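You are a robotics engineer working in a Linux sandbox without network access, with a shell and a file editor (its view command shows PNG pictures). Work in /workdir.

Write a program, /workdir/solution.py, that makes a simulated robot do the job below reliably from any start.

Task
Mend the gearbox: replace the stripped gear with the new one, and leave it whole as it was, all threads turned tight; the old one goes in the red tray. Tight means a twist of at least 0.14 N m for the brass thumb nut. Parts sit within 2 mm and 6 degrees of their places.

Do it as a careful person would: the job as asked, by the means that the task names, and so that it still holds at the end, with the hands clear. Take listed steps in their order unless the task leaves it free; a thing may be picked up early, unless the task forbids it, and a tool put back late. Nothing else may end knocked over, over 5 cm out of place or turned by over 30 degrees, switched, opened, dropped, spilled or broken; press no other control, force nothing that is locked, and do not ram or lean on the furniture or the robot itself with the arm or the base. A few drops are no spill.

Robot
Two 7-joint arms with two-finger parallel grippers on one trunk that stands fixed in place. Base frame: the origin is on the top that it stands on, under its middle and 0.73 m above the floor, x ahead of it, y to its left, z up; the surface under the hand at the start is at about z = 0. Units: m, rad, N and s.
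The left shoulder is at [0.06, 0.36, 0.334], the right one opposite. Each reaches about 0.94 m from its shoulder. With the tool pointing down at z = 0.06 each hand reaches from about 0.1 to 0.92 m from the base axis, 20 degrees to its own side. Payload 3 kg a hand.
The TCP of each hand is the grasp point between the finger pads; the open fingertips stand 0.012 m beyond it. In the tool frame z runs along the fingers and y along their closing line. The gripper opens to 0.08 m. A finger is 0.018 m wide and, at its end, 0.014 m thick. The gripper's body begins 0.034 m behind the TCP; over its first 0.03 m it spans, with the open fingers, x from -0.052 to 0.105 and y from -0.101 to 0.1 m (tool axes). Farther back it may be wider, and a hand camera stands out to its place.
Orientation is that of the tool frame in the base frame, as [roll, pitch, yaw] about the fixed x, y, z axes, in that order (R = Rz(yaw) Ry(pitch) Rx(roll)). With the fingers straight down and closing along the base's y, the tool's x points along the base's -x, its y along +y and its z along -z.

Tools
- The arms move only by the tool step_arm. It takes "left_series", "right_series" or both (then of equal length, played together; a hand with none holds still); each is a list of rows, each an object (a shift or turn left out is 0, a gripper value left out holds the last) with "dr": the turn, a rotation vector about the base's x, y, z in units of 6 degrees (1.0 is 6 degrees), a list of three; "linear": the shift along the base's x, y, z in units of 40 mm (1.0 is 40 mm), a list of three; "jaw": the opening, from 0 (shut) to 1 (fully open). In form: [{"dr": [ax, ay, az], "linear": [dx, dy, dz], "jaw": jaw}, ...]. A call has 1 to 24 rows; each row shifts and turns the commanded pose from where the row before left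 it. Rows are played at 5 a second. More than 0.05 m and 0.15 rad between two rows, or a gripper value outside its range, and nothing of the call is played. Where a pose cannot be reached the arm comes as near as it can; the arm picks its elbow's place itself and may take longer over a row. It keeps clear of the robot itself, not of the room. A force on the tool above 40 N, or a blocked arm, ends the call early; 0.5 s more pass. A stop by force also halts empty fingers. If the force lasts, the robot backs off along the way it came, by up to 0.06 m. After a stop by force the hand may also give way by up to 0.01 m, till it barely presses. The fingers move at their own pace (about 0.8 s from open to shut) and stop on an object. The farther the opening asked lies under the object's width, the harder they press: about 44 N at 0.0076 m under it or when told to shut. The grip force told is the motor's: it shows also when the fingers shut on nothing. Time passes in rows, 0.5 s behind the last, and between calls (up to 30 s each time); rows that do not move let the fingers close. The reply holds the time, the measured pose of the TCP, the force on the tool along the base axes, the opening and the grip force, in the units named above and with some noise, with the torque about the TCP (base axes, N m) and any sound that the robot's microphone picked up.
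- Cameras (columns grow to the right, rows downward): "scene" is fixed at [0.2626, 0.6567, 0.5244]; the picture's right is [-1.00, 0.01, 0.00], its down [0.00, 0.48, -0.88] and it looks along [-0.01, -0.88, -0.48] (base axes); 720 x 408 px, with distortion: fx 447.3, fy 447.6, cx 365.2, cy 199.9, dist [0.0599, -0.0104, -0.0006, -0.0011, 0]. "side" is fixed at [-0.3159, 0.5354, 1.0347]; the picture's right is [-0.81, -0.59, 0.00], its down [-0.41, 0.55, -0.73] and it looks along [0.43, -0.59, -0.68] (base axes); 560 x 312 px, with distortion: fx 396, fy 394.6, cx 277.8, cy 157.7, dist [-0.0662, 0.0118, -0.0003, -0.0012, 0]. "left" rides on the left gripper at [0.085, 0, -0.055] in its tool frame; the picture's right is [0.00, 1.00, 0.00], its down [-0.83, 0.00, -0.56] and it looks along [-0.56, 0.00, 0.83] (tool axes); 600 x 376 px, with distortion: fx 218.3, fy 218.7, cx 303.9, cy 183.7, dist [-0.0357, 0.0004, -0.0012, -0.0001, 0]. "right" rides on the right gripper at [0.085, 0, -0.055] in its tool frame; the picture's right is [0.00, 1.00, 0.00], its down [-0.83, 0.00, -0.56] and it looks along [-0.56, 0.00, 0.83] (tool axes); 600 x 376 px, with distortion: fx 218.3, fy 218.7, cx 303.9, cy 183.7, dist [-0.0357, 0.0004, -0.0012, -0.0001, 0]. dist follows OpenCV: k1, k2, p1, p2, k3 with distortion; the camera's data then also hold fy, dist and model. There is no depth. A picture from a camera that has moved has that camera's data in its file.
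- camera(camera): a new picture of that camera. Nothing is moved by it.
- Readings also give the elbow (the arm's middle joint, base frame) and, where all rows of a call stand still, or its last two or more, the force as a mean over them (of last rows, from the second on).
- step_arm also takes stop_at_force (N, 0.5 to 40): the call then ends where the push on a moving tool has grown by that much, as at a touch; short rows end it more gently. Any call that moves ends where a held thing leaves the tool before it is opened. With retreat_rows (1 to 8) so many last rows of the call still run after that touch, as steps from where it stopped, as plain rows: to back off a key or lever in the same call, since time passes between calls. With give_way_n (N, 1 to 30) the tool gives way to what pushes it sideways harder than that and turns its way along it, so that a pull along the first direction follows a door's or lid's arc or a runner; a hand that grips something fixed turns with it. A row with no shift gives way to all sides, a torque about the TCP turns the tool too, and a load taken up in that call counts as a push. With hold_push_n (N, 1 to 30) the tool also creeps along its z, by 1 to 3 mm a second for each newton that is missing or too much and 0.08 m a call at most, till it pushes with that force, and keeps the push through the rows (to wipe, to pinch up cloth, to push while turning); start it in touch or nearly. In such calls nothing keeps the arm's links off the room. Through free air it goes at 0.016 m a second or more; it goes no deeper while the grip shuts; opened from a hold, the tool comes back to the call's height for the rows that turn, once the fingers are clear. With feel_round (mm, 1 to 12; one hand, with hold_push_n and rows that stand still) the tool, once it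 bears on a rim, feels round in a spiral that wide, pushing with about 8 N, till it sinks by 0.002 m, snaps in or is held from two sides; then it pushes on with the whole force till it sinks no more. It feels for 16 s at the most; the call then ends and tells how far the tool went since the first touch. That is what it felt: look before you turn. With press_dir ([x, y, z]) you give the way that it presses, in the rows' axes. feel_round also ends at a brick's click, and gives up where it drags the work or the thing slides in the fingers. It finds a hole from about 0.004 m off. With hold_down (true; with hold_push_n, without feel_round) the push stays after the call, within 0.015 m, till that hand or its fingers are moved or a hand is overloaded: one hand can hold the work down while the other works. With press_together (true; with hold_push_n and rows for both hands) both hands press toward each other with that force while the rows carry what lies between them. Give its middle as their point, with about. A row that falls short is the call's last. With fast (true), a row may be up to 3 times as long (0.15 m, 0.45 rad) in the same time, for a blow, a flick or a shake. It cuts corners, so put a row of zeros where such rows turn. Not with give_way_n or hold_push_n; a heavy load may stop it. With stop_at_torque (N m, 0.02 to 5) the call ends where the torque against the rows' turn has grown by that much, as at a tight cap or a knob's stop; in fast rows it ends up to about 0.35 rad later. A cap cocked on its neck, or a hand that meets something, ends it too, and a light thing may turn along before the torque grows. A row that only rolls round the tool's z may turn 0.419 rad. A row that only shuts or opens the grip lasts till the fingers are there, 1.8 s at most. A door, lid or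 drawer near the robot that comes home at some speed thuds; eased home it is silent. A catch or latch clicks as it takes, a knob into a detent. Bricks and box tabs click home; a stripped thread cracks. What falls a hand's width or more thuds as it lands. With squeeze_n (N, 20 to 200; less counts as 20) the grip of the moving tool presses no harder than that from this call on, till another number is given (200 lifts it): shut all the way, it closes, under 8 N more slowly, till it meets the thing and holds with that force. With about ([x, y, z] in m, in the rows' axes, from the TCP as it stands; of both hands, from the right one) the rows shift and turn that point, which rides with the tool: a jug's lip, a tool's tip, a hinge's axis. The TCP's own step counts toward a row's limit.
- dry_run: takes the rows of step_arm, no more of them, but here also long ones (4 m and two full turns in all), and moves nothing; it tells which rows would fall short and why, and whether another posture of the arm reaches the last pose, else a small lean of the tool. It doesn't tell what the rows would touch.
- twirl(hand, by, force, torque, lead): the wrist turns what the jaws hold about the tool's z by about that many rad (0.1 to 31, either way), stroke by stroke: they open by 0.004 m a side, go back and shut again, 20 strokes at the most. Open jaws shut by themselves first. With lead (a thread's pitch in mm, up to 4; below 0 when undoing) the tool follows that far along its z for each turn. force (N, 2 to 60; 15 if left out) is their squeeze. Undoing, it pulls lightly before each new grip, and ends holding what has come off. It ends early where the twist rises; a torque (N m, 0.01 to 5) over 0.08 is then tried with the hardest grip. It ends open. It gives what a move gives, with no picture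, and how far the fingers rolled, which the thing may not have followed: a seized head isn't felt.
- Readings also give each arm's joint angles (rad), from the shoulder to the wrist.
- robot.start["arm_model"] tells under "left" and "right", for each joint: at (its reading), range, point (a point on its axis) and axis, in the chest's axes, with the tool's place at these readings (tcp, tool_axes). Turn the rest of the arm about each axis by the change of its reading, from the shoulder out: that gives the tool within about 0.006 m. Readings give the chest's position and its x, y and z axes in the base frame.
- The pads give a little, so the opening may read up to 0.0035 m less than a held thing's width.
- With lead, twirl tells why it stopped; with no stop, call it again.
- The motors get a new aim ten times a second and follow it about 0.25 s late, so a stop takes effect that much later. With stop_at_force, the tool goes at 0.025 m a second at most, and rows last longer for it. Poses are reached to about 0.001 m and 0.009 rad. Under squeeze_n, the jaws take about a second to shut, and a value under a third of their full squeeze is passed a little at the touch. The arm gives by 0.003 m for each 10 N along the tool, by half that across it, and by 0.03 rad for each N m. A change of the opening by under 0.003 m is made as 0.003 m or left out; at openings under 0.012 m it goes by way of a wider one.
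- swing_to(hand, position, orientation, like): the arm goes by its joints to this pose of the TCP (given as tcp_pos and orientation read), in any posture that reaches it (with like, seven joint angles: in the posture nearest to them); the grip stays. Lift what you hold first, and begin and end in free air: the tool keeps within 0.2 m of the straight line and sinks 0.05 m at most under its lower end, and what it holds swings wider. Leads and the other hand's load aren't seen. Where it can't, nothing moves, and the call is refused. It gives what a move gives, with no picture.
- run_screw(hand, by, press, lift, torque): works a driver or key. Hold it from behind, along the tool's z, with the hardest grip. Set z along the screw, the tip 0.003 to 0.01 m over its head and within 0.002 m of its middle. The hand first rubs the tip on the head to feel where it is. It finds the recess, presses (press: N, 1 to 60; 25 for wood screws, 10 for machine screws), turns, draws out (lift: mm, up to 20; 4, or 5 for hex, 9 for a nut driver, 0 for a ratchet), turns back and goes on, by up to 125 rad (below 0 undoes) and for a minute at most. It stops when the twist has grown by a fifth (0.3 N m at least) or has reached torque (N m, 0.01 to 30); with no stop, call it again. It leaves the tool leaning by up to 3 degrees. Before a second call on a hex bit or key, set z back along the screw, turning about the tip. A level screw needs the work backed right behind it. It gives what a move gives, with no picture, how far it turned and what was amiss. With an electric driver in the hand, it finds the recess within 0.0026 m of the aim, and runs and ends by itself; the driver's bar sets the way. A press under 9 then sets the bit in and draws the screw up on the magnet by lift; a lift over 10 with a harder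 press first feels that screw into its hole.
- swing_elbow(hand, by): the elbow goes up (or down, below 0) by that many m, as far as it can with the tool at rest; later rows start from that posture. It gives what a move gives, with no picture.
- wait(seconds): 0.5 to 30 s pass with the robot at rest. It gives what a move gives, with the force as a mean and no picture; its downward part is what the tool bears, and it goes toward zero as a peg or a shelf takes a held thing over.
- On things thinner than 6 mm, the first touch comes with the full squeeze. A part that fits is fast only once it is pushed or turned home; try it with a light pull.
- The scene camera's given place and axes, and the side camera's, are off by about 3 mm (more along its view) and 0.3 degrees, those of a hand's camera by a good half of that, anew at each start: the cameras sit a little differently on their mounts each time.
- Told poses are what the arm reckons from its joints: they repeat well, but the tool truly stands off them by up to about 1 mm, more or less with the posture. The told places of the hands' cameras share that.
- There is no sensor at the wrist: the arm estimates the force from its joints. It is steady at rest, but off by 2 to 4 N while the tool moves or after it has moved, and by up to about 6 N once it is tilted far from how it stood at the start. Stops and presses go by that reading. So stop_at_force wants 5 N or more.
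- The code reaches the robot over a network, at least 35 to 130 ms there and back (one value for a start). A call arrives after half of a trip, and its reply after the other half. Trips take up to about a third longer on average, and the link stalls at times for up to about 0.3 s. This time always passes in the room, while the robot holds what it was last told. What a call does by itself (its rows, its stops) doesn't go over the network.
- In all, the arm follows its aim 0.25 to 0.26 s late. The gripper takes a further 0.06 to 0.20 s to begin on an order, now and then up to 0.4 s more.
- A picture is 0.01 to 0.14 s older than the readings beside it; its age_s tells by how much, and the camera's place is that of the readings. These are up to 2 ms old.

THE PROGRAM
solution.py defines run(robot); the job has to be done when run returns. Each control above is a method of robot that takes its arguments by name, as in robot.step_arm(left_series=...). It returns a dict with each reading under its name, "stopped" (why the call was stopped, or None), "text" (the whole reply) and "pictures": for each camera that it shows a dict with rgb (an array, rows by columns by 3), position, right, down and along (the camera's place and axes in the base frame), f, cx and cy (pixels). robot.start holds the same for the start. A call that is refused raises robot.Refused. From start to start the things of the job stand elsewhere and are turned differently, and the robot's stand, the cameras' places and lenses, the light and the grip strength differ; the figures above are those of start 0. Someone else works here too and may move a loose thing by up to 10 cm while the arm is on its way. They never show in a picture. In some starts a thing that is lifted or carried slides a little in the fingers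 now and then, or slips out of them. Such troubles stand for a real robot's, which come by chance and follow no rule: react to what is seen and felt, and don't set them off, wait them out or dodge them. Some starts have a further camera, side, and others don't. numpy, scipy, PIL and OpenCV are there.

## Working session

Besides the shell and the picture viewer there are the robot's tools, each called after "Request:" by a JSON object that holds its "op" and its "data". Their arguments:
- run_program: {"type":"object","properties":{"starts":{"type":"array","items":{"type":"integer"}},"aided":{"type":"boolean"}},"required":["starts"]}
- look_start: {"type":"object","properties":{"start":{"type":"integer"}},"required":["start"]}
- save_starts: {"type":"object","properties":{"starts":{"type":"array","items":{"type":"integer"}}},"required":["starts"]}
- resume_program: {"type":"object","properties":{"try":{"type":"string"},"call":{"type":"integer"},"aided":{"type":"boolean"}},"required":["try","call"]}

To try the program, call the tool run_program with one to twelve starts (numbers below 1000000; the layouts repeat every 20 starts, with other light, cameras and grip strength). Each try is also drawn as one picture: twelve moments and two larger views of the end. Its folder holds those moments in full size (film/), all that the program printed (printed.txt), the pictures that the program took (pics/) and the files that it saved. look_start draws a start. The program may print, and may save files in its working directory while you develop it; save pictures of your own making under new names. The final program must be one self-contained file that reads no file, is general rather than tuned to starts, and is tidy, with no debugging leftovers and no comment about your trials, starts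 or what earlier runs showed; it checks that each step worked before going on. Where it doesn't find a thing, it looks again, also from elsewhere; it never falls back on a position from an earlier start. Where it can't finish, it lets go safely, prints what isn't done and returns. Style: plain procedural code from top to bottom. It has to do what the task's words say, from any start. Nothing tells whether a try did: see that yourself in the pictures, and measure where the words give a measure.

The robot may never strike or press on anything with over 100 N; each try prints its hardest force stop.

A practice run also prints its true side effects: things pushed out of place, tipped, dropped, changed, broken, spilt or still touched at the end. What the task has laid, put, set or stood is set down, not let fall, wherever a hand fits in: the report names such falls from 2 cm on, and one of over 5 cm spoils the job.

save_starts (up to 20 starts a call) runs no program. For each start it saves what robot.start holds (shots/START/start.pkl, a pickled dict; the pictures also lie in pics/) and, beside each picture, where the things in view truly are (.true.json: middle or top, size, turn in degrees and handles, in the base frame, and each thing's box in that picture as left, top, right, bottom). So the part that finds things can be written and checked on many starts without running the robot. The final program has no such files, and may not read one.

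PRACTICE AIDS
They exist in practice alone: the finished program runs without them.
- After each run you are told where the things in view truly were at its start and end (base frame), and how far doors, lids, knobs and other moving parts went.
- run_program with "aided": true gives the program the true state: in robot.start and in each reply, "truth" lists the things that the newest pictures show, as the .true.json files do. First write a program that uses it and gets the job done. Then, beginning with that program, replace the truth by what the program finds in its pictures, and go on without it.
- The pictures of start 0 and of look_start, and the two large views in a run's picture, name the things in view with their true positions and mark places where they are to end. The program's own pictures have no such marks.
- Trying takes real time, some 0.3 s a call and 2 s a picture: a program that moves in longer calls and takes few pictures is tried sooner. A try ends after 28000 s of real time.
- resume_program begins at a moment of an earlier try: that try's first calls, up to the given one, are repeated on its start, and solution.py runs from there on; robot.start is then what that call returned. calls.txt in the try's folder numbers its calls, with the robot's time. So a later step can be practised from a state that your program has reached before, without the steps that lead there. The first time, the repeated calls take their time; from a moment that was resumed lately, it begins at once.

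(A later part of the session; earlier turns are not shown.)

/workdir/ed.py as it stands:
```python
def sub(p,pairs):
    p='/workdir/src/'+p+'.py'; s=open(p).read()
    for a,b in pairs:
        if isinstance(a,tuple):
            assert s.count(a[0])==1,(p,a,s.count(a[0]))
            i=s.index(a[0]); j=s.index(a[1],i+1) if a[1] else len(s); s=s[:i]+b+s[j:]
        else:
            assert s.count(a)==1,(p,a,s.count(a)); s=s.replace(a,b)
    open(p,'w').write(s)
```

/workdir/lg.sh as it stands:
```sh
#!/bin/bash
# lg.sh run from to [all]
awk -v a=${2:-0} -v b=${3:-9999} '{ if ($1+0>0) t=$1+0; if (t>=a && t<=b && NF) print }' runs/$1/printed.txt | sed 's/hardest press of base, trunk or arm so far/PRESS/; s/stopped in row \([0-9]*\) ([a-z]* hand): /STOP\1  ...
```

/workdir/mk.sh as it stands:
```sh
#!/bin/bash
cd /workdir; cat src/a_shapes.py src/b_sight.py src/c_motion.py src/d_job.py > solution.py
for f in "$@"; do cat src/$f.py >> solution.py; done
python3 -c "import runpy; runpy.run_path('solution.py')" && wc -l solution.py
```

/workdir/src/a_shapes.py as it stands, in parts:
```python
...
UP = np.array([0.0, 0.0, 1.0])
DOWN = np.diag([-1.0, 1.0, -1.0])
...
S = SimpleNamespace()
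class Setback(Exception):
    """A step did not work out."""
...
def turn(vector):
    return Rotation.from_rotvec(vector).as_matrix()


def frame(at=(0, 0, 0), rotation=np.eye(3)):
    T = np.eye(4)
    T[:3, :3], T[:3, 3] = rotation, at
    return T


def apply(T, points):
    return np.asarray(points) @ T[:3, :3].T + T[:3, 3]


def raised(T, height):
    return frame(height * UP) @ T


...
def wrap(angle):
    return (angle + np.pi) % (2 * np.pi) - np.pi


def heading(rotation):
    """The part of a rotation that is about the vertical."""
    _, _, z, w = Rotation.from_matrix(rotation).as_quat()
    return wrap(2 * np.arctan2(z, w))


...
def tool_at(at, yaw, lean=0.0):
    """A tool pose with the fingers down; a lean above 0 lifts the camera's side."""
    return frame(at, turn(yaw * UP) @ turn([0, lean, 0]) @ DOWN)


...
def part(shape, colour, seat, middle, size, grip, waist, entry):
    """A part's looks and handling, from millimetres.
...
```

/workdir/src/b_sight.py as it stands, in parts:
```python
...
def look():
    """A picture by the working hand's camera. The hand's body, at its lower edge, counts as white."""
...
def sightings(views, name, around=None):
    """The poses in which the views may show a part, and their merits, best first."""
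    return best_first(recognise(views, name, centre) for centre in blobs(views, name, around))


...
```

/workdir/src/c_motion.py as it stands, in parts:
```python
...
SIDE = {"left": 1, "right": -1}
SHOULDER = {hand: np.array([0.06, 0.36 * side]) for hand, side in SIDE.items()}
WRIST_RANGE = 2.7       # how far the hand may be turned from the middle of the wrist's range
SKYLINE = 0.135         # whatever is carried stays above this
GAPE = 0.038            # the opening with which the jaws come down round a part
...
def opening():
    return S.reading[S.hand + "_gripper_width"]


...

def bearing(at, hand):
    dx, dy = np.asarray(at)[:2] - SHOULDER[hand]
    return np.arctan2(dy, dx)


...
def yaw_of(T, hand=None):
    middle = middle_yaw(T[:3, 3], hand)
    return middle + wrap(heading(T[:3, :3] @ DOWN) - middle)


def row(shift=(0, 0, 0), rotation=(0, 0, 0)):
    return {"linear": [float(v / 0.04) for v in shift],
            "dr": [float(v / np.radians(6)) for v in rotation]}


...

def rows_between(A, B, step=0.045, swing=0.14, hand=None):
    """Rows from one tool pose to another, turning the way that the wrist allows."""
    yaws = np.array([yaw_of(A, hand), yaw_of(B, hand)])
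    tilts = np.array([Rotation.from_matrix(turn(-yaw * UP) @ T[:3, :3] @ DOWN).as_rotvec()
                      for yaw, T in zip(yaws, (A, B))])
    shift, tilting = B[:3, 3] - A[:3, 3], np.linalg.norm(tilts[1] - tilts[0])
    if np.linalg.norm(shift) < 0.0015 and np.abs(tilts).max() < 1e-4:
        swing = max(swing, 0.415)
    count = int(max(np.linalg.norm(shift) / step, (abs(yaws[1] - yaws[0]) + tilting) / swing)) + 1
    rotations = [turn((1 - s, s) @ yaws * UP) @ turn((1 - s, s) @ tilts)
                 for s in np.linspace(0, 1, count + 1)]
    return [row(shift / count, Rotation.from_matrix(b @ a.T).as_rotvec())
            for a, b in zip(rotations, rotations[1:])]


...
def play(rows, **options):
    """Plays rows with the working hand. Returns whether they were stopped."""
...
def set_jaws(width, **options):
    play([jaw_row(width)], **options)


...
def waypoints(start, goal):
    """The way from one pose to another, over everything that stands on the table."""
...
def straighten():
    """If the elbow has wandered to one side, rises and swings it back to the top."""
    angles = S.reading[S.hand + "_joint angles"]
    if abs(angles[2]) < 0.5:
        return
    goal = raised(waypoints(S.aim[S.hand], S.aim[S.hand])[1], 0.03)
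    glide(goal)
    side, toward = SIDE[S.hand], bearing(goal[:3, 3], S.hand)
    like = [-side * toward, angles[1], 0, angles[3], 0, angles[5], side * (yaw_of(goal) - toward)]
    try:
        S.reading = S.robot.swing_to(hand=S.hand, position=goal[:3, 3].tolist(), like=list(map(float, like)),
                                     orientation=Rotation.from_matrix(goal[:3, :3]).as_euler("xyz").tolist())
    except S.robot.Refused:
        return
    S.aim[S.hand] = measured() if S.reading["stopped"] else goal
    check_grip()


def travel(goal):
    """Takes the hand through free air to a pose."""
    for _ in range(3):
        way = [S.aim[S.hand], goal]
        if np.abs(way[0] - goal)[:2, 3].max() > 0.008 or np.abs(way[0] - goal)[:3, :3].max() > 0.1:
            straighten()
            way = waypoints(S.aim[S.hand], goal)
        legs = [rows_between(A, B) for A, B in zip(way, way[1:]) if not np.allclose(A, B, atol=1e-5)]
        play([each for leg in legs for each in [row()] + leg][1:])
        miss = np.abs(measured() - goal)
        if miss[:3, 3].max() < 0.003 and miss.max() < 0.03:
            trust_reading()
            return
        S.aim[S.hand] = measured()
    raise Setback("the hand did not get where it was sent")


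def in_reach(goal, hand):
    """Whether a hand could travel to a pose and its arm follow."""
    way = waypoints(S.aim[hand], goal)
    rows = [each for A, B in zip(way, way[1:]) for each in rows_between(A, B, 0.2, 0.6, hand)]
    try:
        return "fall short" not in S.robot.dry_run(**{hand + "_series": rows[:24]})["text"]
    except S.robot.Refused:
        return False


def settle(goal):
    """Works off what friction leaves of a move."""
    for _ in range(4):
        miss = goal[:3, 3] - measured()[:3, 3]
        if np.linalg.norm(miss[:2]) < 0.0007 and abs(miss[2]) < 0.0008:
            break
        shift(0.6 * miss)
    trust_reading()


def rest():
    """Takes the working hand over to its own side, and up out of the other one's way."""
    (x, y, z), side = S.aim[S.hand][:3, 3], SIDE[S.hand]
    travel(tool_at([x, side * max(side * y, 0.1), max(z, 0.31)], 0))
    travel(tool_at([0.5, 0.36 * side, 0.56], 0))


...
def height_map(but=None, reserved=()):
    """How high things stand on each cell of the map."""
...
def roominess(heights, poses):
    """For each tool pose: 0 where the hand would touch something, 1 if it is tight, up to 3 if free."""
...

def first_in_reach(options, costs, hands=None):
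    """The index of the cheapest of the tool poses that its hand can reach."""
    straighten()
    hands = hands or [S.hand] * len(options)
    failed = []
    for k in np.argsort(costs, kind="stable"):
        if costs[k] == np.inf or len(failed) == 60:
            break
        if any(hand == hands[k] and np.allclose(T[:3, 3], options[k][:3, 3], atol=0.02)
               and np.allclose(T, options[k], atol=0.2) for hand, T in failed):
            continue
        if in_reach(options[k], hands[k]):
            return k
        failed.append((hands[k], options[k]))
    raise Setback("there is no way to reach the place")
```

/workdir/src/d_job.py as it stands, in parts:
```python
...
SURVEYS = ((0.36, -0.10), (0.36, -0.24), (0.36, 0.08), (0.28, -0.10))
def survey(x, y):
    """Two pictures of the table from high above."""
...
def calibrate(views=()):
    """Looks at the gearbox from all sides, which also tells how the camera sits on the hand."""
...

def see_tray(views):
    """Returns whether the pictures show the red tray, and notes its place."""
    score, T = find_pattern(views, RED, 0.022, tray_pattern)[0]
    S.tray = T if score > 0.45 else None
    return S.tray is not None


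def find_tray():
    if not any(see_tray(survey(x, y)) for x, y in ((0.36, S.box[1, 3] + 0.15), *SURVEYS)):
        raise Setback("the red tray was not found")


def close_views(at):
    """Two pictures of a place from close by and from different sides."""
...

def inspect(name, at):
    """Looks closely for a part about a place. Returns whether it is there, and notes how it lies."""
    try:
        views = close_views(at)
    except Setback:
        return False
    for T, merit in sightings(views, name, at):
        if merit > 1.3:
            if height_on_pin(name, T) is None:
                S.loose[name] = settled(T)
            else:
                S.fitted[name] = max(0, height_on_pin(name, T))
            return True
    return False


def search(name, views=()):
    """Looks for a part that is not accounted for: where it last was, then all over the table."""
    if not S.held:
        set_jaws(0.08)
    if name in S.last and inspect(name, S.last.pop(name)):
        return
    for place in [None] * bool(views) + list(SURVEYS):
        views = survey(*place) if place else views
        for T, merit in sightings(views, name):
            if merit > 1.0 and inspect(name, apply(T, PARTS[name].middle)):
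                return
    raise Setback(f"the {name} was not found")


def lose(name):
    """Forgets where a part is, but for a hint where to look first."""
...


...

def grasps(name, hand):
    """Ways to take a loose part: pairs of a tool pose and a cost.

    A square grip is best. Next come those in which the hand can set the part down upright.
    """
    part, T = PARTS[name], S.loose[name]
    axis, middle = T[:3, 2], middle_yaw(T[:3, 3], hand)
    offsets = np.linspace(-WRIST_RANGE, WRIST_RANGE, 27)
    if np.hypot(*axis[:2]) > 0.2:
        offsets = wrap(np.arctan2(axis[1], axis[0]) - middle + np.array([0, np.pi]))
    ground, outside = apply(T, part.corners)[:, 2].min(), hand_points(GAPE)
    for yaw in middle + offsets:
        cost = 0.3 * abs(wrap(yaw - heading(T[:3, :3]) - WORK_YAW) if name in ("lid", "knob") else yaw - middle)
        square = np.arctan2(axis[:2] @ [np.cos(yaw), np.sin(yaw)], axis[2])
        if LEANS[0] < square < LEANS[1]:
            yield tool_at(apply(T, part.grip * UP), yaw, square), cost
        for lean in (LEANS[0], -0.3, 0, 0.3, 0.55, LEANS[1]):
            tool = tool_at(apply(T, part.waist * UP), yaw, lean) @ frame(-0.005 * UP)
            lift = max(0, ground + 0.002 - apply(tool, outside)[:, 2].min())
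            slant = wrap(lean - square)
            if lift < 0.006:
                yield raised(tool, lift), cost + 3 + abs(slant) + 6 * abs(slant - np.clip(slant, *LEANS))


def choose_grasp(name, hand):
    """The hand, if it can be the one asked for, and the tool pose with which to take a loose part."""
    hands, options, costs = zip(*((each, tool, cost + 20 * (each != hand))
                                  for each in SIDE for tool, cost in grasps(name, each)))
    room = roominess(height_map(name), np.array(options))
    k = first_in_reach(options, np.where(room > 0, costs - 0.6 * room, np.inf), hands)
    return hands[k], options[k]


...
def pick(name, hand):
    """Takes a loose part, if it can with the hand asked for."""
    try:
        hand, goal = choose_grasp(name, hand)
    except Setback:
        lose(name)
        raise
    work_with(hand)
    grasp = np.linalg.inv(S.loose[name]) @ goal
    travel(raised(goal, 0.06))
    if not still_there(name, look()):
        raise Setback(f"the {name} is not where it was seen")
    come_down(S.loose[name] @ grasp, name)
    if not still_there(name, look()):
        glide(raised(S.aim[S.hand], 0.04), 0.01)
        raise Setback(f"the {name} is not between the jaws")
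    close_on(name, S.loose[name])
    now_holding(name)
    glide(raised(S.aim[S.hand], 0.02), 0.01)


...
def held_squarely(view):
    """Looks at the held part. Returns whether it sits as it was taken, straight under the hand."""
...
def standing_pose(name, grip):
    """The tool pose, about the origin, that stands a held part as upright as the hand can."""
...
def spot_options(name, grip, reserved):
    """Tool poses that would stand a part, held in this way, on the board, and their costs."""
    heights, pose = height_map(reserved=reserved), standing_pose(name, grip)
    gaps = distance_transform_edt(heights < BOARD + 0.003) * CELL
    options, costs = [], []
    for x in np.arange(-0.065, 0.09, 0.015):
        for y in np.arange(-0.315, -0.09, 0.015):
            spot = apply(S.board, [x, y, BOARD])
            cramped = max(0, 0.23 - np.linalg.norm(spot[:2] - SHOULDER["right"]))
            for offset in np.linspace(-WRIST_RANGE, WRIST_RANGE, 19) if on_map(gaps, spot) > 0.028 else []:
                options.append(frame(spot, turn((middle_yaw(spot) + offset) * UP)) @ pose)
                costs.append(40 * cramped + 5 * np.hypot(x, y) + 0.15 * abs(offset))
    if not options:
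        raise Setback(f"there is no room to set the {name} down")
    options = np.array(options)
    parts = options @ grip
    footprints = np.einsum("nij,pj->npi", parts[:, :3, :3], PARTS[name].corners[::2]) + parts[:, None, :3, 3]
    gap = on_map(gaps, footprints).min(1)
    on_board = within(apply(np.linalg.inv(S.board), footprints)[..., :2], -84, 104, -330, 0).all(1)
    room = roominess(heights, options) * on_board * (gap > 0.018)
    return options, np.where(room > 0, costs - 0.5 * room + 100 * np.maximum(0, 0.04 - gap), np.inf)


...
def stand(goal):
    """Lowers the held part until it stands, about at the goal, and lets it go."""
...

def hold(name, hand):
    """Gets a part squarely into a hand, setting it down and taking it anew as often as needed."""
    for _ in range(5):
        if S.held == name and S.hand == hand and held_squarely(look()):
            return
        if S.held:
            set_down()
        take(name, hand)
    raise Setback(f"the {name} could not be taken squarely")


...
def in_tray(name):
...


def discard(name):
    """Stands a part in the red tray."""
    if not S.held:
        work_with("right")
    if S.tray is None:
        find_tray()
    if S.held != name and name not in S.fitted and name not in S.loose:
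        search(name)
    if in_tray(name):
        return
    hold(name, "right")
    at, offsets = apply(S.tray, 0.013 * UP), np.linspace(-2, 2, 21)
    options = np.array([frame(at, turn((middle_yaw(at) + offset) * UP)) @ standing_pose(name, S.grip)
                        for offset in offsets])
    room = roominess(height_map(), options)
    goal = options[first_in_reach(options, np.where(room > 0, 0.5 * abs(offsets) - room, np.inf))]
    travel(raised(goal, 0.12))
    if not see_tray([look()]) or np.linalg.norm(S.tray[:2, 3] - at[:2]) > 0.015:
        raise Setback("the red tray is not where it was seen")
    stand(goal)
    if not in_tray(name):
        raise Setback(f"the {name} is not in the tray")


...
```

```bash
cd /workdir && python3 - <<'E'
exec(open('/workdir/ed.py').read())
sub('c_motion',[
("SKYLINE = 0.135 ","NEAR = 0.31             # with its wrist nearer to its shoulder, an arm swings the elbow far out\nSKYLINE = 0.135 "),
(("def bearing(at, hand):","def row("),
'''def bearing(at):
    dx, dy = at[:2] - SHOULDER[S.hand]
    return np.arctan2(dy, dx)


def reach_to(at, hand):
    return np.linalg.norm(at[..., :2] - SHOULDER[hand], axis=-1)


def middle_yaw(at):
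    """The yaw of the hand that puts the wrist in the middle of its range."""
    return bearing(at) - SIDE[S.hand] * np.pi / 4


def yaw_of(T):
    middle = middle_yaw(T[:3, 3])
    return middle + wrap(heading(T[:3, :3] @ DOWN) - middle)


'''),
("def rows_between(A, B, step=0.045, swing=0.14, hand=None):","def rows_between(A, B, step=0.045, swing=0.14):"),
("[yaw_of(A, hand), yaw_of(B, hand)]","[yaw_of(A), yaw_of(B)]"),
("bearing(goal[:3, 3], S.hand)","bearing(goal[:3, 3])"),
("""        play([each for leg in legs for each in [row()] + leg][1:])
""","""        if play([each for leg in legs for each in [row()] + leg][1:]):
            break
"""),
(("def in_reach(goal, hand):","def settle("),
'''def in_reach(goal):
    """Whether the hand could travel to a pose and its arm follow."""
    way = waypoints(S.aim[S.hand], goal)
    rows = [each for A, B in zip(way, way[1:]) for each in rows_between(A, B, 0.2, 0.6)]
    try:
        return "fall short" not in S.robot.dry_run(**{S.hand + "_series": rows[:24]})["text"]
    except S.robot.Refused:
        return False


'''),
("""    (x, y, z), side = S.aim[S.hand][:3, 3], SIDE[S.hand]
    travel(tool_at([x, side * max(side * y, 0.1), max(z, 0.31)], 0))
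""","""    (x, y, z), side = S.aim[S.hand][:3, 3], SIDE[S.hand]
    travel(tool_at([max(x, 0.36), side * max(side * y, 0.1), max(z, 0.31)], 0))
"""),
(("def first_in_reach(",None),
'''def first_in_reach(options, costs):
    """The index of the cheapest of the tool poses that the hand can reach."""
    straighten()
    wrists = options[:, :3, 3] - 0.2 * options[:, :3, 2]
    costs = np.where(reach_to(wrists, S.hand) > NEAR, costs, np.inf)
    for _ in range(40):
        k = costs.argmin()
        if costs[k] == np.inf:
            break
        if in_reach(options[k]):
            return k
        apart = np.abs(options - options[k])
        costs[(apart[:, :3, 3].max(1) < 0.02) & (apart.max((1, 2)) < 0.2)] = np.inf
    raise Setback("there is no way to reach the place")


'''),
])
sub('d_job',[
(("def inspect(name, at):","    for T, merit in sightings(views, name, at):"),
'''def inspect(name, at):
    """Looks closely for a part about a place. Returns whether it is there, and notes how it lies."""
    if not S.held:
        work_with(hand_for(at, S.hand), 0.08)
    try:
        views = close_views(at)
    except Setback:
        return False
'''),
("""    if not S.held:
        set_jaws(0.08)
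    if name in S.last and inspect(name, S.last.pop(name)):
        return
    for place in [None] * bool(views) + list(SURVEYS):
        views = survey(*place) if place else views
""","""    if name in S.last and inspect(name, S.last.pop(name)):
        return
    for place in [None] * bool(views) + list(SURVEYS):
        if not S.held:
            work_with("left", 0.08)
        views = survey(*place) if place else views
"""),
("def see_tray(views):",'''def hand_for(at, hand):
    """The hand asked for or, if a place is too near its shoulder, the other one."""
    return hand if reach_to(at, hand) > NEAR else max(SIDE, key=lambda each: reach_to(at, each))


def work_with(hand, width=GAPE):
    """Makes this hand the working one, with its camera known and its jaws open."""
    if hand != S.hand:
        rest()
        S.hand = hand
    if hand not in S.calibrated:
        calibrate()
    if abs(opening() - width) > 0.002:
        set_jaws(width)


def see_tray(views):'''),
("def grasps(name, hand):","def grasps(name):"),
("middle_yaw(T[:3, 3], hand)","middle_yaw(T[:3, 3])"),
(("def choose_grasp(name, hand):","    grasp = np.linalg.inv(S.loose[name]) @ goal"),
'''def choose_grasp(name):
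    """The tool pose with which to take a loose part."""
    options, costs = map(np.array, zip(*grasps(name)))
    room = roominess(height_map(name), options)
    return options[first_in_reach(options, np.where(room > 0, costs - 0.6 * room, np.inf))]


def pick(name, hand):
    """Takes a loose part, if it can with the hand asked for."""
    work_with(hand_for(S.loose[name][:3, 3], hand))
    try:
        goal = choose_grasp(name)
    except Setback:
        lose(name)
        raise
'''),
("""cramped = max(0, 0.23 - np.linalg.norm(spot[:2] - SHOULDER["right"]))""",
 """cramped = max(0, (NEAR + 0.03 if name == "old gear" else 0.23) - reach_to(spot, "right"))"""),
(("def discard(name):","    if not in_tray(name):\n        raise"),
'''def discard(name):
    """Stands a part in the red tray, which only the right hand can reach."""
    if S.tray is None:
        find_tray()
    if S.held != name and name not in S.fitted and name not in S.loose:
        search(name)
    if in_tray(name):
        return
    hold(name, "right", squarely=False)
    ways = np.array([(x, y, offset) for x in (-0.02, 0, 0.02) for y in (-0.018, -0.009, 0, 0.009, 0.018)
                     for offset in np.linspace(-2.4, 2.4, 25)])
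    tray, pose = S.tray, standing_pose(name, S.grip)
    options = np.array([frame(apply(tray, [x, y, 0.013]), turn((middle_yaw(tray[:3, 3]) + offset) * UP)) @ pose
                        for x, y, offset in ways])
    room = roominess(height_map(), options)
    goal = options[first_in_reach(options, np.where(room > 0, abs(ways) @ (30, 30, 0.5) - room, np.inf))]
    travel(raised(goal, 0.12))
    if not see_tray([look()]) or np.linalg.norm((S.tray - tray)[:2, 3]) > 0.012:
        raise Setback("the red tray is not where it was seen")
    stand(goal)
'''),
("""def hold(name, hand):
    \"\"\"Gets a part squarely into a hand, setting it down and taking it anew as often as needed.\"\"\"
    for _ in range(5):
        if S.held == name and S.hand == hand and held_squarely(look()):
""","""def hold(name, hand, squarely=True):
    \"\"\"Gets a part into a hand, setting it down and taking it anew as often as needed.\"\"\"
    for _ in range(5):
        if S.held == name and S.hand == hand and (held_squarely(look()) or not squarely):
"""),
])
E
grep -n "hand)" src/c_motion.py src/d_job.py | head -30; ./mk.sh z_debug
```

```text
src/c_motion.py:29:def reach_to(at, hand):
src/c_motion.py:233:    costs = np.where(reach_to(wrists, S.hand) > NEAR, costs, np.inf)
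src/d_job.py:41:    S.calibrated.add(S.hand)
src/d_job.py:55:def hand_for(at, hand):
src/d_job.py:57:    return hand if reach_to(at, hand) > NEAR else max(SIDE, key=lambda each: reach_to(at, each))
src/d_job.py:114:        work_with(hand_for(at, S.hand), 0.08)
src/d_job.py:249:def pick(name, hand):
src/d_job.py:251:    work_with(hand_for(S.loose[name][:3, 3], hand))
src/d_job.py:411:def take_off(name, hand):
src/d_job.py:413:    work_with(hand)
src/d_job.py:434:def take(name, hand):
src/d_job.py:438:    (take_off if name in S.fitted else pick)(name, hand)
src/d_job.py:448:        take(name, hand)
1517 solution.py
```

Request:
{"op": "run_program", "data": {"starts": [0,6,13,1], "aided": true}}

```text
start 0: the program ran to its end; ended at 770 s after 540 calls; force stops 0; side effects: none; picture: runs/019_start0/film.png
truly, at the start (base frame, m): gear middle [0.239, -0.315, 0.025], turned 171.0 degrees; gearbox lid middle [0.263, -0.114, 0.076], turned -90.0 degrees; brass thumb nut middle [0.309, -0.091, 0.076], turned -90.0 degrees; brass thumb nut middle [0.217, -0.143, 0.076], turned -90.0 degrees; swing knob middle [0.253, -0.103, 0.104], turned -90.0 degrees; scrap top [0.263, 0.152, 0.013], turned -90.0 degrees; gearbox leaflet middle [0.476, -0.083, 0.133], turned -90.0 degrees; yellow t-shirt middle [0.479, -0.503, 0.035], its own corners (two of the hem, then the upper outer ends) [[0.56, -0.507, 0.002], [0.484, -0.526, 0.001], [0.463, -0.405, 0.001], [0.54, -0.576, 0.003]], the middle of its top edge [0.388, -0.45, 0.002], 17% lying open; motor on its stand middle [0.26, -0.049, 0.061], turned -90.0 degrees
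truly, at the end (base frame, m): gear middle [0.252, -0.103, 0.067], turned -129.0 degrees; gearbox lid middle [0.262, -0.114, 0.076], turned -91.0 degrees; brass thumb nut middle [0.308, -0.091, 0.076], turned 126.0 degrees; brass thumb nut middle [0.215, -0.142, 0.076], turned 129.0 degrees; swing knob middle [0.252, -0.103, 0.104], turned -91.0 degrees; stripped gear middle [0.266, 0.15, 0.029], turned 36.0 degrees; scrap top [0.263, 0.152, 0.013], turned -90.0 degrees
 43.9
 760.1 .     play 1 <251.7 -102.7 110.5 y-1.161 t0.002v> lag 5.9 F [-1.4, 7.2, 17.1] M 0.32 w 18.7 44.1
 760.9 .     play 1 <251.8 -102.8 110.4 y-1.161 t0.002v> lag 7.0 F [-1.9, 7.9, 19.5] M 0.32 w 18.7 44.4
 761.7 .     play 1 <251.7 -102.6 109.6 y-1.161 t0.002v> lag 7.4 F [-2.3, 8.9, 21.1] M 0.33 w 18.7 43.8 heard: snap
 764.6  check_seated knob
 764.6 . look 59 <252.0 -102.6 144.7 y-1.163 t0.002v> w 37.9  lid[262, -114, 76] y-91.0 t0 knob[252, -103, 104] y-91.0 t0
 764.6 .   fit <251.5 -102.6 91.2 y-0.009 t0.000> -> (<251.3 -102.6 91.2 y-0.009 t0.000> 0.7389) 
The gearbox is mended, and the old gear is in the red tray.
 764.6  ===== <lambda>
 764.6  ===== w
 764.6  rest

start 6: the program ran to its end; ended at 1304 s after 891 calls; force stops 23, the hardest at 157 N; side effects: gb motor was pushed out of place; picture: runs/019_start6/film.png
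truly, at the start (base frame, m): gear middle [0.298, -0.208, 0.025], turned -139.0 degrees; gearbox lid middle [0.263, 0.036, 0.076], turned -90.0 degrees; brass thumb nut middle [0.309, 0.059, 0.076], turned -90.0 degrees; brass thumb nut middle [0.217, 0.007, 0.076], turned -90.0 degrees; swing knob middle [0.253, 0.047, 0.104], turned -90.0 degrees; scrap top [0.263, 0.302, 0.013], turned -90.0 degrees; blue shorts middle [0.502, 0.433, 0.033], its own corners (two of the hem, then the upper outer ends) [[0.554, 0.424, 0.001], [0.549, 0.541, 0.001], [0.441, 0.555, 0.003], [0.414, 0.406, 0.003]], the middle of its top edge [0.486, 0.511, 0.001], 18% lying open; gearbox leaflet middle [0.517, 0.083, 0.133], turned -93.0 degrees; red tray middle [0.263, 0.302, 0.02], turned -90.0 degrees; motor on its stand middle [0.26, 0.101, 0.061], turned -90.0 degrees; yellow t-shirt middle [0.479, -0.353, 0.035], its own corners (two of the hem, then the upper outer ends) [[0.56, -0.358, 0.002], [0.484, -0.376, 0.001], [0.463, -0.255, 0.001], [0.54, -0.426, 0.003]], the middle of its top edge [0.387, -0.3, 0.002], 17% lying open; repair board middle [0.263, 0.042, 0.005], turned -90.0 degrees
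truly, at the end (base frame, m): gear middle [0.197, -0.121, 0.079], turned -122.0 degrees; gearbox lid middle [0.199, -0.136, 0.087], turned -128.0 degrees; brass thumb nut middle [0.249, -0.146, 0.077], turned 85.0 degrees; brass thumb nut middle [0.201, -0.063, 0.019], turned 61.0 degrees; swing knob middle [0.339, -0.104, 0.022], turned -31.0 degrees; stripped gear middle [0.263, 0.303, 0.029], turned 40.0 degrees; scrap top [0.263, 0.301, 0.013], turned -90.0 degrees
7 -146.1 106.9 y0.407 t0.012v> lag 0.0 F [-0.1, 2.4, 3.8] M -0.07 w 79.9 0.1 hardest press of base, trunk or arm so far: 37 N stopped in row 10 (left hand): the force on the tool passed its limit at 92 N (the reading
1298.3 . inspect -> False 
Setback: the second nut was not found.
Not done: tighten the second nut; press the knob on.
1298.3  ===== <lambda>
1298.3  ===== w
1298.3  rest
1301.1 .     play 10 <359.7 99.9 309.5 y0.002 t0.003v> lag -0.5 F [0.1, 1.0, 0.6] M -0.1 w 79.9 0.0 hardest press of base, trunk or arm so far: 37 N
1303.7 .     play 9 <500.0 360.6 559.6 y0.004 t0.003v> lag -0.4 F [-0.2, 3.4, 0.0] M -0.07 w 79.9 0.0 hardest press of base, trunk or arm so far: 37 N

start 13: the program ran to its end; ended at 1942 s after 1273 calls; force stops 0; side effects: none; picture: runs/019_start13/film.png
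truly, at the start (base frame, m): gear middle [0.233, -0.178, 0.025], turned -141.0 degrees; gearbox lid middle [0.263, -0.064, 0.076], turned -90.0 degrees; brass thumb nut middle [0.309, -0.041, 0.076], turned -90.0 degrees; brass thumb nut middle [0.217, -0.093, 0.076], turned -90.0 degrees; swing knob middle [0.253, -0.053, 0.104], turned -90.0 degrees; scrap top [0.263, 0.202, 0.013], turned -90.0 degrees; gearbox leaflet middle [0.483, -0.122, 0.133], turned -92.0 degrees; yellow t-shirt middle [0.479, -0.453, 0.035], its own corners (two of the hem, then the upper outer ends) [[0.56, -0.458, 0.002], [0.484, -0.476, 0.001], [0.463, -0.355, 0.001], [0.54, -0.526, 0.003]], the middle of its top edge [0.387, -0.4, 0.002], 17% lying open; blue shorts middle [0.502, 0.333, 0.033], its own corners (two of the hem, then the upper outer ends) [[0.554, 0.324, 0.001], [0.549, 0.441, 0.001], [0.441, 0.455, 0.003], [0.414, 0.306, 0.003]], the middle of its top edge [0.486, 0.411, 0.001], 18% lying open; motor on its stand middle [0.26, 0.001, 0.061], turned -90.0 degrees; red tray middle [0.263, 0.202, 0.02], turned -90.0 degrees
truly, at the end (base frame, m): gear middle [0.244, -0.05, 0.067], turned -174.0 degrees; gearbox lid middle [0.253, -0.061, 0.078], turned -95.0 degrees; brass thumb nut middle [0.3, -0.042, 0.077], turned 17.0 degrees; brass thumb nut middle [0.204, -0.087, 0.079], turned -12.0 degrees; swing knob middle [0.339, -0.187, 0.022], turned -35.0 degrees; stripped gear middle [0.265, 0.199, 0.029], turned 39.0 degrees; scrap top [0.264, 0.203, 0.013], turned -90.0 degrees
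.5] M 0.02 w 19.9 41.5
1930.2 ..     play 1 <205.4 -85.8 84.5 y-2.220 t0.002v> lag -0.4 F [-0.9, -0.7, -1.0] M 0.2 w 19.9 41.5
1932.0 ..     play 1 <205.4 -85.8 84.5 y-2.220 t0.002v> lag -0.4 F [-0.5, -1.0, -0.5] M -0.12 w 30.8 0.0
1932.0 . tighten -> True 
1935.0  check_seated second nut
1935.0 . look 84 <206.0 -85.0 119.6 y-2.212 t0.002v> w 37.8  gear[244, -50, 67] y-174.0 t0 lid[253, -61, 78] y-95.0 t2 nut[204, -87, 79] y-12.0 t0
1935.0 .   fit <205.6 -86.5 68.5 y-0.072 t0.000> -> (<205.0 -86.2 71.9 y-0.072 t0.004> 0.662) 
Setback: the second nut does not sit in its place.
Not done: tighten the second nut; press the knob on.
1935.0  ===== <lambda>
1935.0  ===== w
1935.0  rest

start 1: the program ran to its end; ended at 1574 s after 1045 calls; force stops 0; side effects: none; picture: runs/019_start1/film.png
truly, at the start (base frame, m): gear middle [0.152, -0.224, 0.016], turned 31.0 degrees; gearbox lid middle [0.263, -0.064, 0.076], turned -90.0 degrees; brass thumb nut middle [0.309, -0.041, 0.076], turned -90.0 degrees; brass thumb nut middle [0.217, -0.093, 0.076], turned -90.0 degrees; swing knob middle [0.253, -0.053, 0.104], turned -90.0 degrees; scrap top [0.263, 0.202, 0.013], turned -90.0 degrees; yellow t-shirt middle [0.479, -0.453, 0.035], its own corners (two of the hem, then the upper outer ends) [[0.56, -0.457, 0.002], [0.484, -0.476, 0.001], [0.463, -0.355, 0.001], [0.54, -0.526, 0.003]], the middle of its top edge [0.388, -0.4, 0.002], 17% lying open; blue shorts middle [0.502, 0.333, 0.033], its own corners (two of the hem, then the upper outer ends) [[0.554, 0.324, 0.001], [0.549, 0.441, 0.001], [0.441, 0.456, 0.003], [0.414, 0.306, 0.003]], the middle of its top edge [0.485, 0.411, 0.001], 18% lying open; gearbox leaflet middle [0.501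, -0.069, 0.133], turned -97.0 degrees
truly, at the end (base frame, m): gear middle [0.246, -0.049, 0.067], turned 94.0 degrees; gearbox lid middle [0.255, -0.061, 0.078], turned -94.0 degrees; brass thumb nut middle [0.302, -0.041, 0.077], turned -76.0 degrees; brass thumb nut middle [0.207, -0.087, 0.079], turned 85.0 degrees; swing knob middle [0.34, -0.187, 0.022], turned -35.0 degrees; stripped gear middle [0.263, 0.196, 0.029], turned 35.0 degrees; scrap top [0.265, 0.203, 0.013], turned -90.0 degrees
003v> lag -0.2 F [-1.0, -0.7, -0.5] M 0.43 w 19.9 38.0
1562.8 ..     play 1 <208.4 -86.8 85.5 y-2.875 t0.003v> lag -0.2 F [0.0, -0.2, 0.3] M 0.49 w 19.9 37.8
1563.7 ..     play 1 <208.4 -86.8 85.4 y-2.879 t0.003v> lag -0.3 F [-0.4, -0.6, -0.9] M 0.16 w 30.8 0.1
1563.7 . tighten -> True 
1566.5  check_seated second nut
1566.5 . look 78 <208.4 -86.3 120.3 y-2.879 t0.003v> w 37.8  lid[255, -61, 78] y-94.0 t2 nut[207, -87, 79] y85.0 t0
1566.5 .   fit <208.1 -87.0 68.9 y-0.060 t0.000> -> (<207.9 -86.7 72.2 y-0.060 t0.003> 0.6338) 
Setback: the second nut does not sit in its place.
Not done: tighten the second nut; press the knob on.
1566.5  ===== <lambda>
1566.5  ===== w
1566.5  rest
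```

```bash
cd /workdir; for s in 0 6 13 1; do echo "== $s"; ./lg.sh 019_start$s 0 9999 | grep -E '=====|Setback|Not done' | sed -n '7,24p' | cut -c1-120; done
```

```text
== 0
 281.0 ===== discard old gear
 331.2 ===== put_on new gear
 386.6 ===== put_on lid
 414.9 ===== put_on first nut
 568.1 ===== put_on second nut
 703.3 ===== put_on knob
Setback: the knob slid in the fingers.
 764.6 ===== <lambda>
 764.6 ===== w
== 6
 283.5 ===== discard old gear
 330.9 ===== put_on new gear
Setback: the hand did not get where it was sent.
Setback: the hand did not get where it was sent.
 385.7 ===== put_on lid
 415.9 ===== put_on first nut
 578.9 ===== put_on second nut
Setback: the second nut does not get tight.
Setback: the second nut slipped out of the fingers.
Setback: the second nut was not found.
Setback: the second nut was not found.
Setback: the second nut was not found.
Setback: the second nut was not found.
Not done: tighten the second nut; press the knob on.
1298.3 ===== <lambda>
1298.3 ===== w
== 13
 271.2 ===== discard old gear
 320.7 ===== put_on new gear
 369.6 ===== put_on lid
 398.1 ===== put_on first nut
Setback: the first nut does not sit in its place.
 819.8 ===== put_on second nut
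Setback: the second nut does not sit in its place.
Setback: the second nut does not sit in its place.
Setback: the second nut does not sit in its place.
Setback: the second nut does not sit in its place.
Setback: the second nut does not sit in its place.
Setback: the second nut does not sit in its place.
Not done: tighten the second nut; press the knob on.
1935.0 ===== <lambda>
1935.0 ===== w
== 1
 296.0 ===== discard old gear
 341.8 ===== put_on new gear
 393.8 ===== put_on lid
 426.9 ===== put_on first nut
 581.4 ===== put_on second nut
Setback: the second nut does not sit in its place.
Setback: the second nut does not sit in its place.
Setback: the second nut does not sit in its place.
Setback: the second nut does not sit in its place.
Setback: the second nut does not sit in its place.
Setback: the second nut does not sit in its place.
Not done: tighten the second nut; press the knob on.
1566.5 ===== <lambda>
1566.5 ===== w
```

```bash
cd /workdir && ./lg.sh 019_start1 341 430 all | grep -v -E 'in_reach|recognise' | cut -c1-190 | sed 's/ lag / L/; s/ play 1 / p /' | head -120
```

```text
 341.8 . play 2 <261.1 196.9 79.6 y-2.071 t0.005v> L0.1 F [0.1, 0.5, -0.8] M -0.02 w 37.4 0.2
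 341.8 . look 28 <261.1 196.9 79.6 y-2.071 t0.005v> w 37.4 old[262, 196, 29] y35.0 t0
 341.8 .. fit <261.4 197.1 13.0 y2.109 t0.000> -> (<261.4 195.5 13.1 y2.110 t0.000> 0.6019) 
 341.8 . still_there old gear #28 -> True 
 341.8 ===== put_on new gear
 341.8 pick new gear left
 341.8 . rest
 355.1 .. straighten [0.717, -0.41, -0.543, 1.834, -0.209, 1.662, 0.195] -> [-0.056, -0.305, 0.042, 1.731, 0.014, 1.716, -0.012] None
 355.1 . choose_grasp new gear -> <153.0 -223.2 31.0 y-2.198 t0.000v> 
 360.3 . look 29 <151.9 -223.2 91.0 y-2.199 t0.003v> w 38.1 
 360.3 .. fit <153.0 -223.2 -0.0 y0.007 t0.000> -> (<152.6 -223.7 -0.0 y0.008 t0.000> 0.7187) 
 360.3 . still_there new gear #29 -> True 
 363.4 . look 30 <152.4 -223.3 30.6 y-2.198 t0.004v> w 38.1 gear[152, -224, 16] y31.0 t0 nut[203, -172, 16] y-176.0 t0
 363.4 .. fit <152.6 -223.7 -0.0 y0.008 t0.000> -> (<152.7 -223.2 0.1 y0.006 t0.000> 0.6085) 
 363.4 . still_there new gear #30 -> True 
 365.9 look 31 <152.7 -223.7 50.7 y-2.198 t0.004v> w 12.6 held new gear <152.9 -223.6 20.2 y0.006 t0.002> gear[153, -224, 36] y31.0 t0
 365.9 . fit <152.9 -223.6 20.2 y0.006 t0.002> -> (<153.0 -223.4 20.2 y0.006 t0.002> 0.5417) 
 365.9 held_squarely #31 -> True 
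 365.9 thread_on new gear
 369.7 . look 32 <253.4 -52.6 142.5 y-1.050 t0.000v> w 12.6 held new gear <253.4 -52.5 112.0 y1.154 t0.002> gear[254, -53, 128] y97.0 t0
 369.7 . fit <253.3 -52.5 -0.1 y0.002 t0.000> -> (<253.1 -52.3 -0.1 y-0.004 t0.000> 0.7261) 
 369.7 .. fit <253.4 -52.5 112.0 y1.154 t0.002> -> (<253.2 -52.0 112.1 y1.154 t0.015> 0.6054) 
 369.7 . held_squarely #32 -> True 
 369.7 . sink <253.1 -52.4 81.4 y-1.052 t0.000v> 0.05
 370.6 .. p <253.4 -52.9 139.2 y-1.050 t0.002v> L-0.2 F [-0.4, -0.2, -0.1] M 0.14 w 12.6 38.3
 371.4 .. p <253.3 -52.6 138.4 y-1.050 t0.000v> L-0.0 F [-0.4, -0.3, -0.2] M 0.12 w 12.6 38.5
 372.2 .. p <253.2 -52.7 137.3 y-1.050 t0.000v> L-0.1 F [-0.5, -0.5, -0.3] M 0.11 w 12.6 37.8
 372.9 .. p <253.0 -51.6 136.3 y-1.050 t0.000v> L-0.1 F [-0.4, -0.6, -0.3] M 0.1 w 12.6 38.3
 373.7 .. p <253.3 -52.7 135.1 y-1.050 t0.000v> L-0.3 F [-0.2, -0.9, -0.6] M 0.12 w 12.6 37.9
 374.5 .. p <253.2 -52.6 134.1 y-1.050 t0.000v> L-0.3 F [0.0, -1.1, -0.4] M 0.11 w 12.6 37.9
 375.3 .. p <253.2 -52.7 134.2 y-1.050 t0.000v> L0.8 F [-0.1, -1.0, -0.5] M 0.11 w 12.6 37.8
 376.1 .. p <253.4 -52.0 132.6 y-1.050 t0.000v> L0.2 F [0.4, -1.0, 0.1] M 0.09 w 12.6 37.2
 376.8 .. p <253.1 -52.0 130.9 y-1.050 t0.000v> L-0.0 F [0.1, -0.7, -0.1] M 0.11 w 12.6 38.0
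 377.6 .. p <253.0 -52.0 129.8 y-1.050 t0.000v> L0.4 F [-0.1, -1.0, 0.4] M 0.12 w 12.6 37.7
 378.4 .. p <252.9 -52.1 128.4 y-1.050 t0.000v> L0.5 F [0.2, -1.2, 0.2] M 0.11 w 12.6 37.9
 379.2 .. p <253.0 -52.1 126.8 y-1.050 t0.000v> L0.4 F [0.2, -1.3, 0.0] M 0.13 w 12.6 38.4
 380.0 .. p <252.9 -52.2 125.2 y-1.050 t0.000v> L0.3 F [0.2, -1.3, 0.2] M 0.12 w 12.6 38.0
 380.8 .. p <252.8 -52.1 121.0 y-1.050 t0.001v> L0.1 F [-0.1, -1.5, 0.3] M 0.12 w 12.6 38.0
 381.5 .. p <252.8 -52.2 117.0 y-1.050 t0.000v> L0.1 F [0.0, -1.1, 0.0] M 0.11 w 12.6 37.9
 382.3 .. p <252.8 -52.0 112.8 y-1.048 t0.000v> L-0.1 F [0.2, -1.3, 0.0] M 0.12 w 12.6 37.7
 383.1 .. p <252.9 -52.0 109.1 y-1.049 t0.001v> L0.2 F [0.5, -1.2, -0.2] M 0.11 w 12.6 37.9
 383.9 .. p <252.8 -52.2 105.0 y-1.049 t0.001v> L0.1 F [0.9, -1.1, -0.3] M 0.12 w 12.6 38.1
 384.6 .. p <252.8 -52.2 100.8 y-1.049 t0.001v> L-0.1 F [1.2, -0.8, -0.4] M 0.16 w 12.6 37.9
 385.4 .. p <252.6 -52.3 97.4 y-1.049 t0.001v> L0.5 F [1.4, -0.5, 0.0] M 0.25 w 12.6 38.0
 386.2 .. p <253.0 -52.1 92.8 y-1.049 t0.001v> L-0.1 F [0.9, -0.3, 0.3] M 0.2 w 12.6 38.3
 387.0 .. p <252.8 -52.1 89.1 y-1.049 t0.002v> L0.2 F [0.3, -0.2, -0.3] M 0.13 w 12.6 38.1
 387.8 .. p <253.1 -51.9 85.1 y-1.049 t0.001v> L0.2 F [-0.1, 0.2, -0.5] M 0.14 w 12.6 38.2
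 388.6 .. p <253.0 -52.1 83.5 y-1.049 t0.001v> L0.1 F [-0.5, 0.2, -0.6] M 0.12 w 12.6 38.4
 389.3 .. p <252.9 -52.0 82.5 y-1.049 t0.001v> L0.6 F [-0.1, 0.1, -0.8] M 0.16 w 12.6 37.7
 390.1 .. p <252.9 -52.1 81.3 y-1.049 t0.001v> L0.9 F [0.1, -0.2, -0.6] M 0.15 w 12.6 38.2
 390.9 .. p <253.0 -52.2 81.3 y-1.049 t0.001v> L2.4 F [-0.8, 1.9, 5.6] M 0.16 w 12.6 37.3
 390.9 . sink -> -0.0001038 
 393.8 check_seated new gear
 393.8 . look 33 <252.9 -52.0 116.9 y-1.049 t0.003v> w 38.5 gear[253, -52, 67] y97.0 t0
 393.8 . fit <253.1 -52.3 50.9 y-0.004 t0.000> -> (<253.2 -52.2 50.4 y-0.004 t0.003> 0.5359) 
 393.8 ===== put_on lid
 393.8 pick lid left
 396.6 .. straighten [0.604, 0.166, 0.501, 2.55, -0.18, 0.452, 0.213] -> [0.578, -0.016, 0.557, 2.539, 0.016, 0.614, 0.073] None
 396.6 . choose_grasp lid -> <277.3 -248.9 29.1 y-2.221 t0.000v> 
 399.1 . straighten [0.578, -0.016, 0.557, 2.539, 0.016, 0.614, 0.073] -> [1.101, -0.08, 0.031, 2.522, 0.005, 0.7, 0.08] None
 402.0 . look 34 <277.7 -249.9 89.2 y-2.222 t0.004v> w 38.5 lid[270, -261, 20] y-162.0 t0
 402.0 .. fit <277.3 -248.9 9.1 y-1.266 t0.000> -> (<277.2 -248.2 8.8 y-1.266 t0.000> 0.8234) 
 402.0 . still_there lid #34 -> True 
 405.1 . look 35 <277.1 -248.6 28.2 y-2.223 t0.004v> w 38.5 lid[270, -261, 20] y-162.0 t0
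 405.1 .. fit <277.2 -248.2 8.8 y-1.266 t0.000> -> (<277.4 -248.8 9.0 y-1.264 t0.000> 0.7801) 
 405.1 . still_there lid #35 -> True 
 407.6 look 36 <277.5 -248.0 48.7 y-2.222 t0.004v> w 23.1 held lid <277.5 -248.1 29.4 y-1.262 t0.000> lid[270, -261, 40] y-162.0 t0
 407.6 . fit <277.5 -248.1 29.4 y-1.262 t0.000> -> (<277.4 -248.1 29.1 y-1.262 t0.003> 0.7729) 
 407.6 held_squarely #36 -> True 
 407.6 thread_on lid
 411.5 . look 37 <253.5 -52.4 113.0 y-0.964 t0.006v> w 23.1 held lid <253.7 -52.5 93.7 y-0.004 t0.002> gear[253, -52, 67] y97.0 t0 lid[263, -63, 104] y-90.0 t0
 411.5 . fit <253.1 -52.3 -0.1 y-0.004 t0.000> -> (<253.0 -52.3 -0.1 y-0.006 t0.000> 0.6806) 
 411.5 .. fit <253.7 -52.5 93.7 y-0.004 t0.002> -> (<253.7 -51.7 93.3 y-0.003 t0.002> 0.7993) 
 411.5 . held_squarely #37 -> True 
 411.5 . sink <252.8 -52.2 85.2 y-0.967 t0.004v> 0.016
 412.4 .. p <253.4 -52.0 108.9 y-0.964 t0.006v> L-0.3 F [-0.3, -1.2, 0.0] M 0.11 w 23.1 37.6
 413.2 .. p <252.6 -52.3 107.7 y-0.964 t0.006v> L-0.5 F [-0.4, -1.5, -0.3] M 0.07 w 23.1 38.3
 414.0 .. p <252.7 -52.3 106.7 y-0.964 t0.006v> L-0.5 F [-0.1, -1.6, -0.3] M 0.06 w 23.1 38.5
 414.8 .. p <252.5 -52.2 105.5 y-0.964 t0.006v> L-0.7 F [-0.3, -1.6, -0.5] M 0.09 w 23.1 38.0
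 415.6 .. p <252.5 -52.1 105.6 y-0.964 t0.006v> L0.4 F [-0.3, -1.7, -0.5] M 0.09 w 23.1 38.2
 416.3 .. p <253.7 -52.2 103.8 y-0.964 t0.006v> L-0.4 F [-0.1, -1.1, -0.9] M 0.12 w 23.1 37.8
 417.1 .. p <252.5 -52.4 102.7 y-0.964 t0.006v> L-0.5 F [0.1, -1.3, -1.2] M 0.12 w 23.1 37.9
 417.9 .. p <252.6 -52.4 101.7 y-0.964 t0.006v> L0.0 F [0.4, -1.4, -1.1] M 0.15 w 23.1 37.9
 418.7 .. p <252.7 -52.2 99.7 y-0.964 t0.006v> L-0.5 F [-0.1, -1.3, -0.9] M 0.15 w 23.1 37.7
 419.4 .. p <252.6 -52.1 98.5 y-0.964 t0.006v> L-0.2 F [-0.2, -1.4, -0.9] M 0.12 w 23.1 38.2
 420.2 .. p <252.6 -52.2 97.0 y-0.964 t0.006v> L-0.2 F [-0.3, -1.5, -1.1] M 0.1 w 23.1 37.6
 421.0 .. p <252.5 -52.2 96.0 y-0.964 t0.006v> L0.3 F [-0.3, -1.4, -1.1] M 0.13 w 23.1 37.5
 421.8 .. p <252.7 -52.0 91.9 y-0.964 t0.006v> L0.2 F [-0.1, -1.4, -1.2] M 0.17 w 23.1 38.0
 422.6 .. p <252.5 -52.0 87.6 y-0.964 t0.006v> L-0.1 F [-0.3, -1.9, -1.0] M 0.1 w 23.1 37.7
 423.4 .. p <252.6 -52.1 87.1 y-0.964 t0.008v> L0.9 F [-1.0, -1.2, 1.8] M 0.08 w 23.1 37.6
 424.1 .. p <252.6 -52.3 87.1 y-0.962 t0.011v> L2.4 F [-1.4, -0.6, 4.6] M 0.11 w 23.1 37.7
 424.1 . sink -> 0.001911 
 426.9 check_seated lid
 426.9 . look 38 <252.7 -51.7 122.1 y-0.964 t0.011v> w 38.1 gear[253, -52, 67] y97.0 t0 lid[263, -63, 77] y-90.0 t2
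 426.9 . fit <253.0 -52.3 65.9 y-0.006 t0.000> -> (<253.3 -52.2 66.7 y-0.006 t0.016> 0.5188) 
 426.9 ===== put_on first nut
 426.9 pick first nut left
 426.9 . choose_grasp first nut -> <203.1 -172.0 25.3 y1.905 t0.000v> 
```

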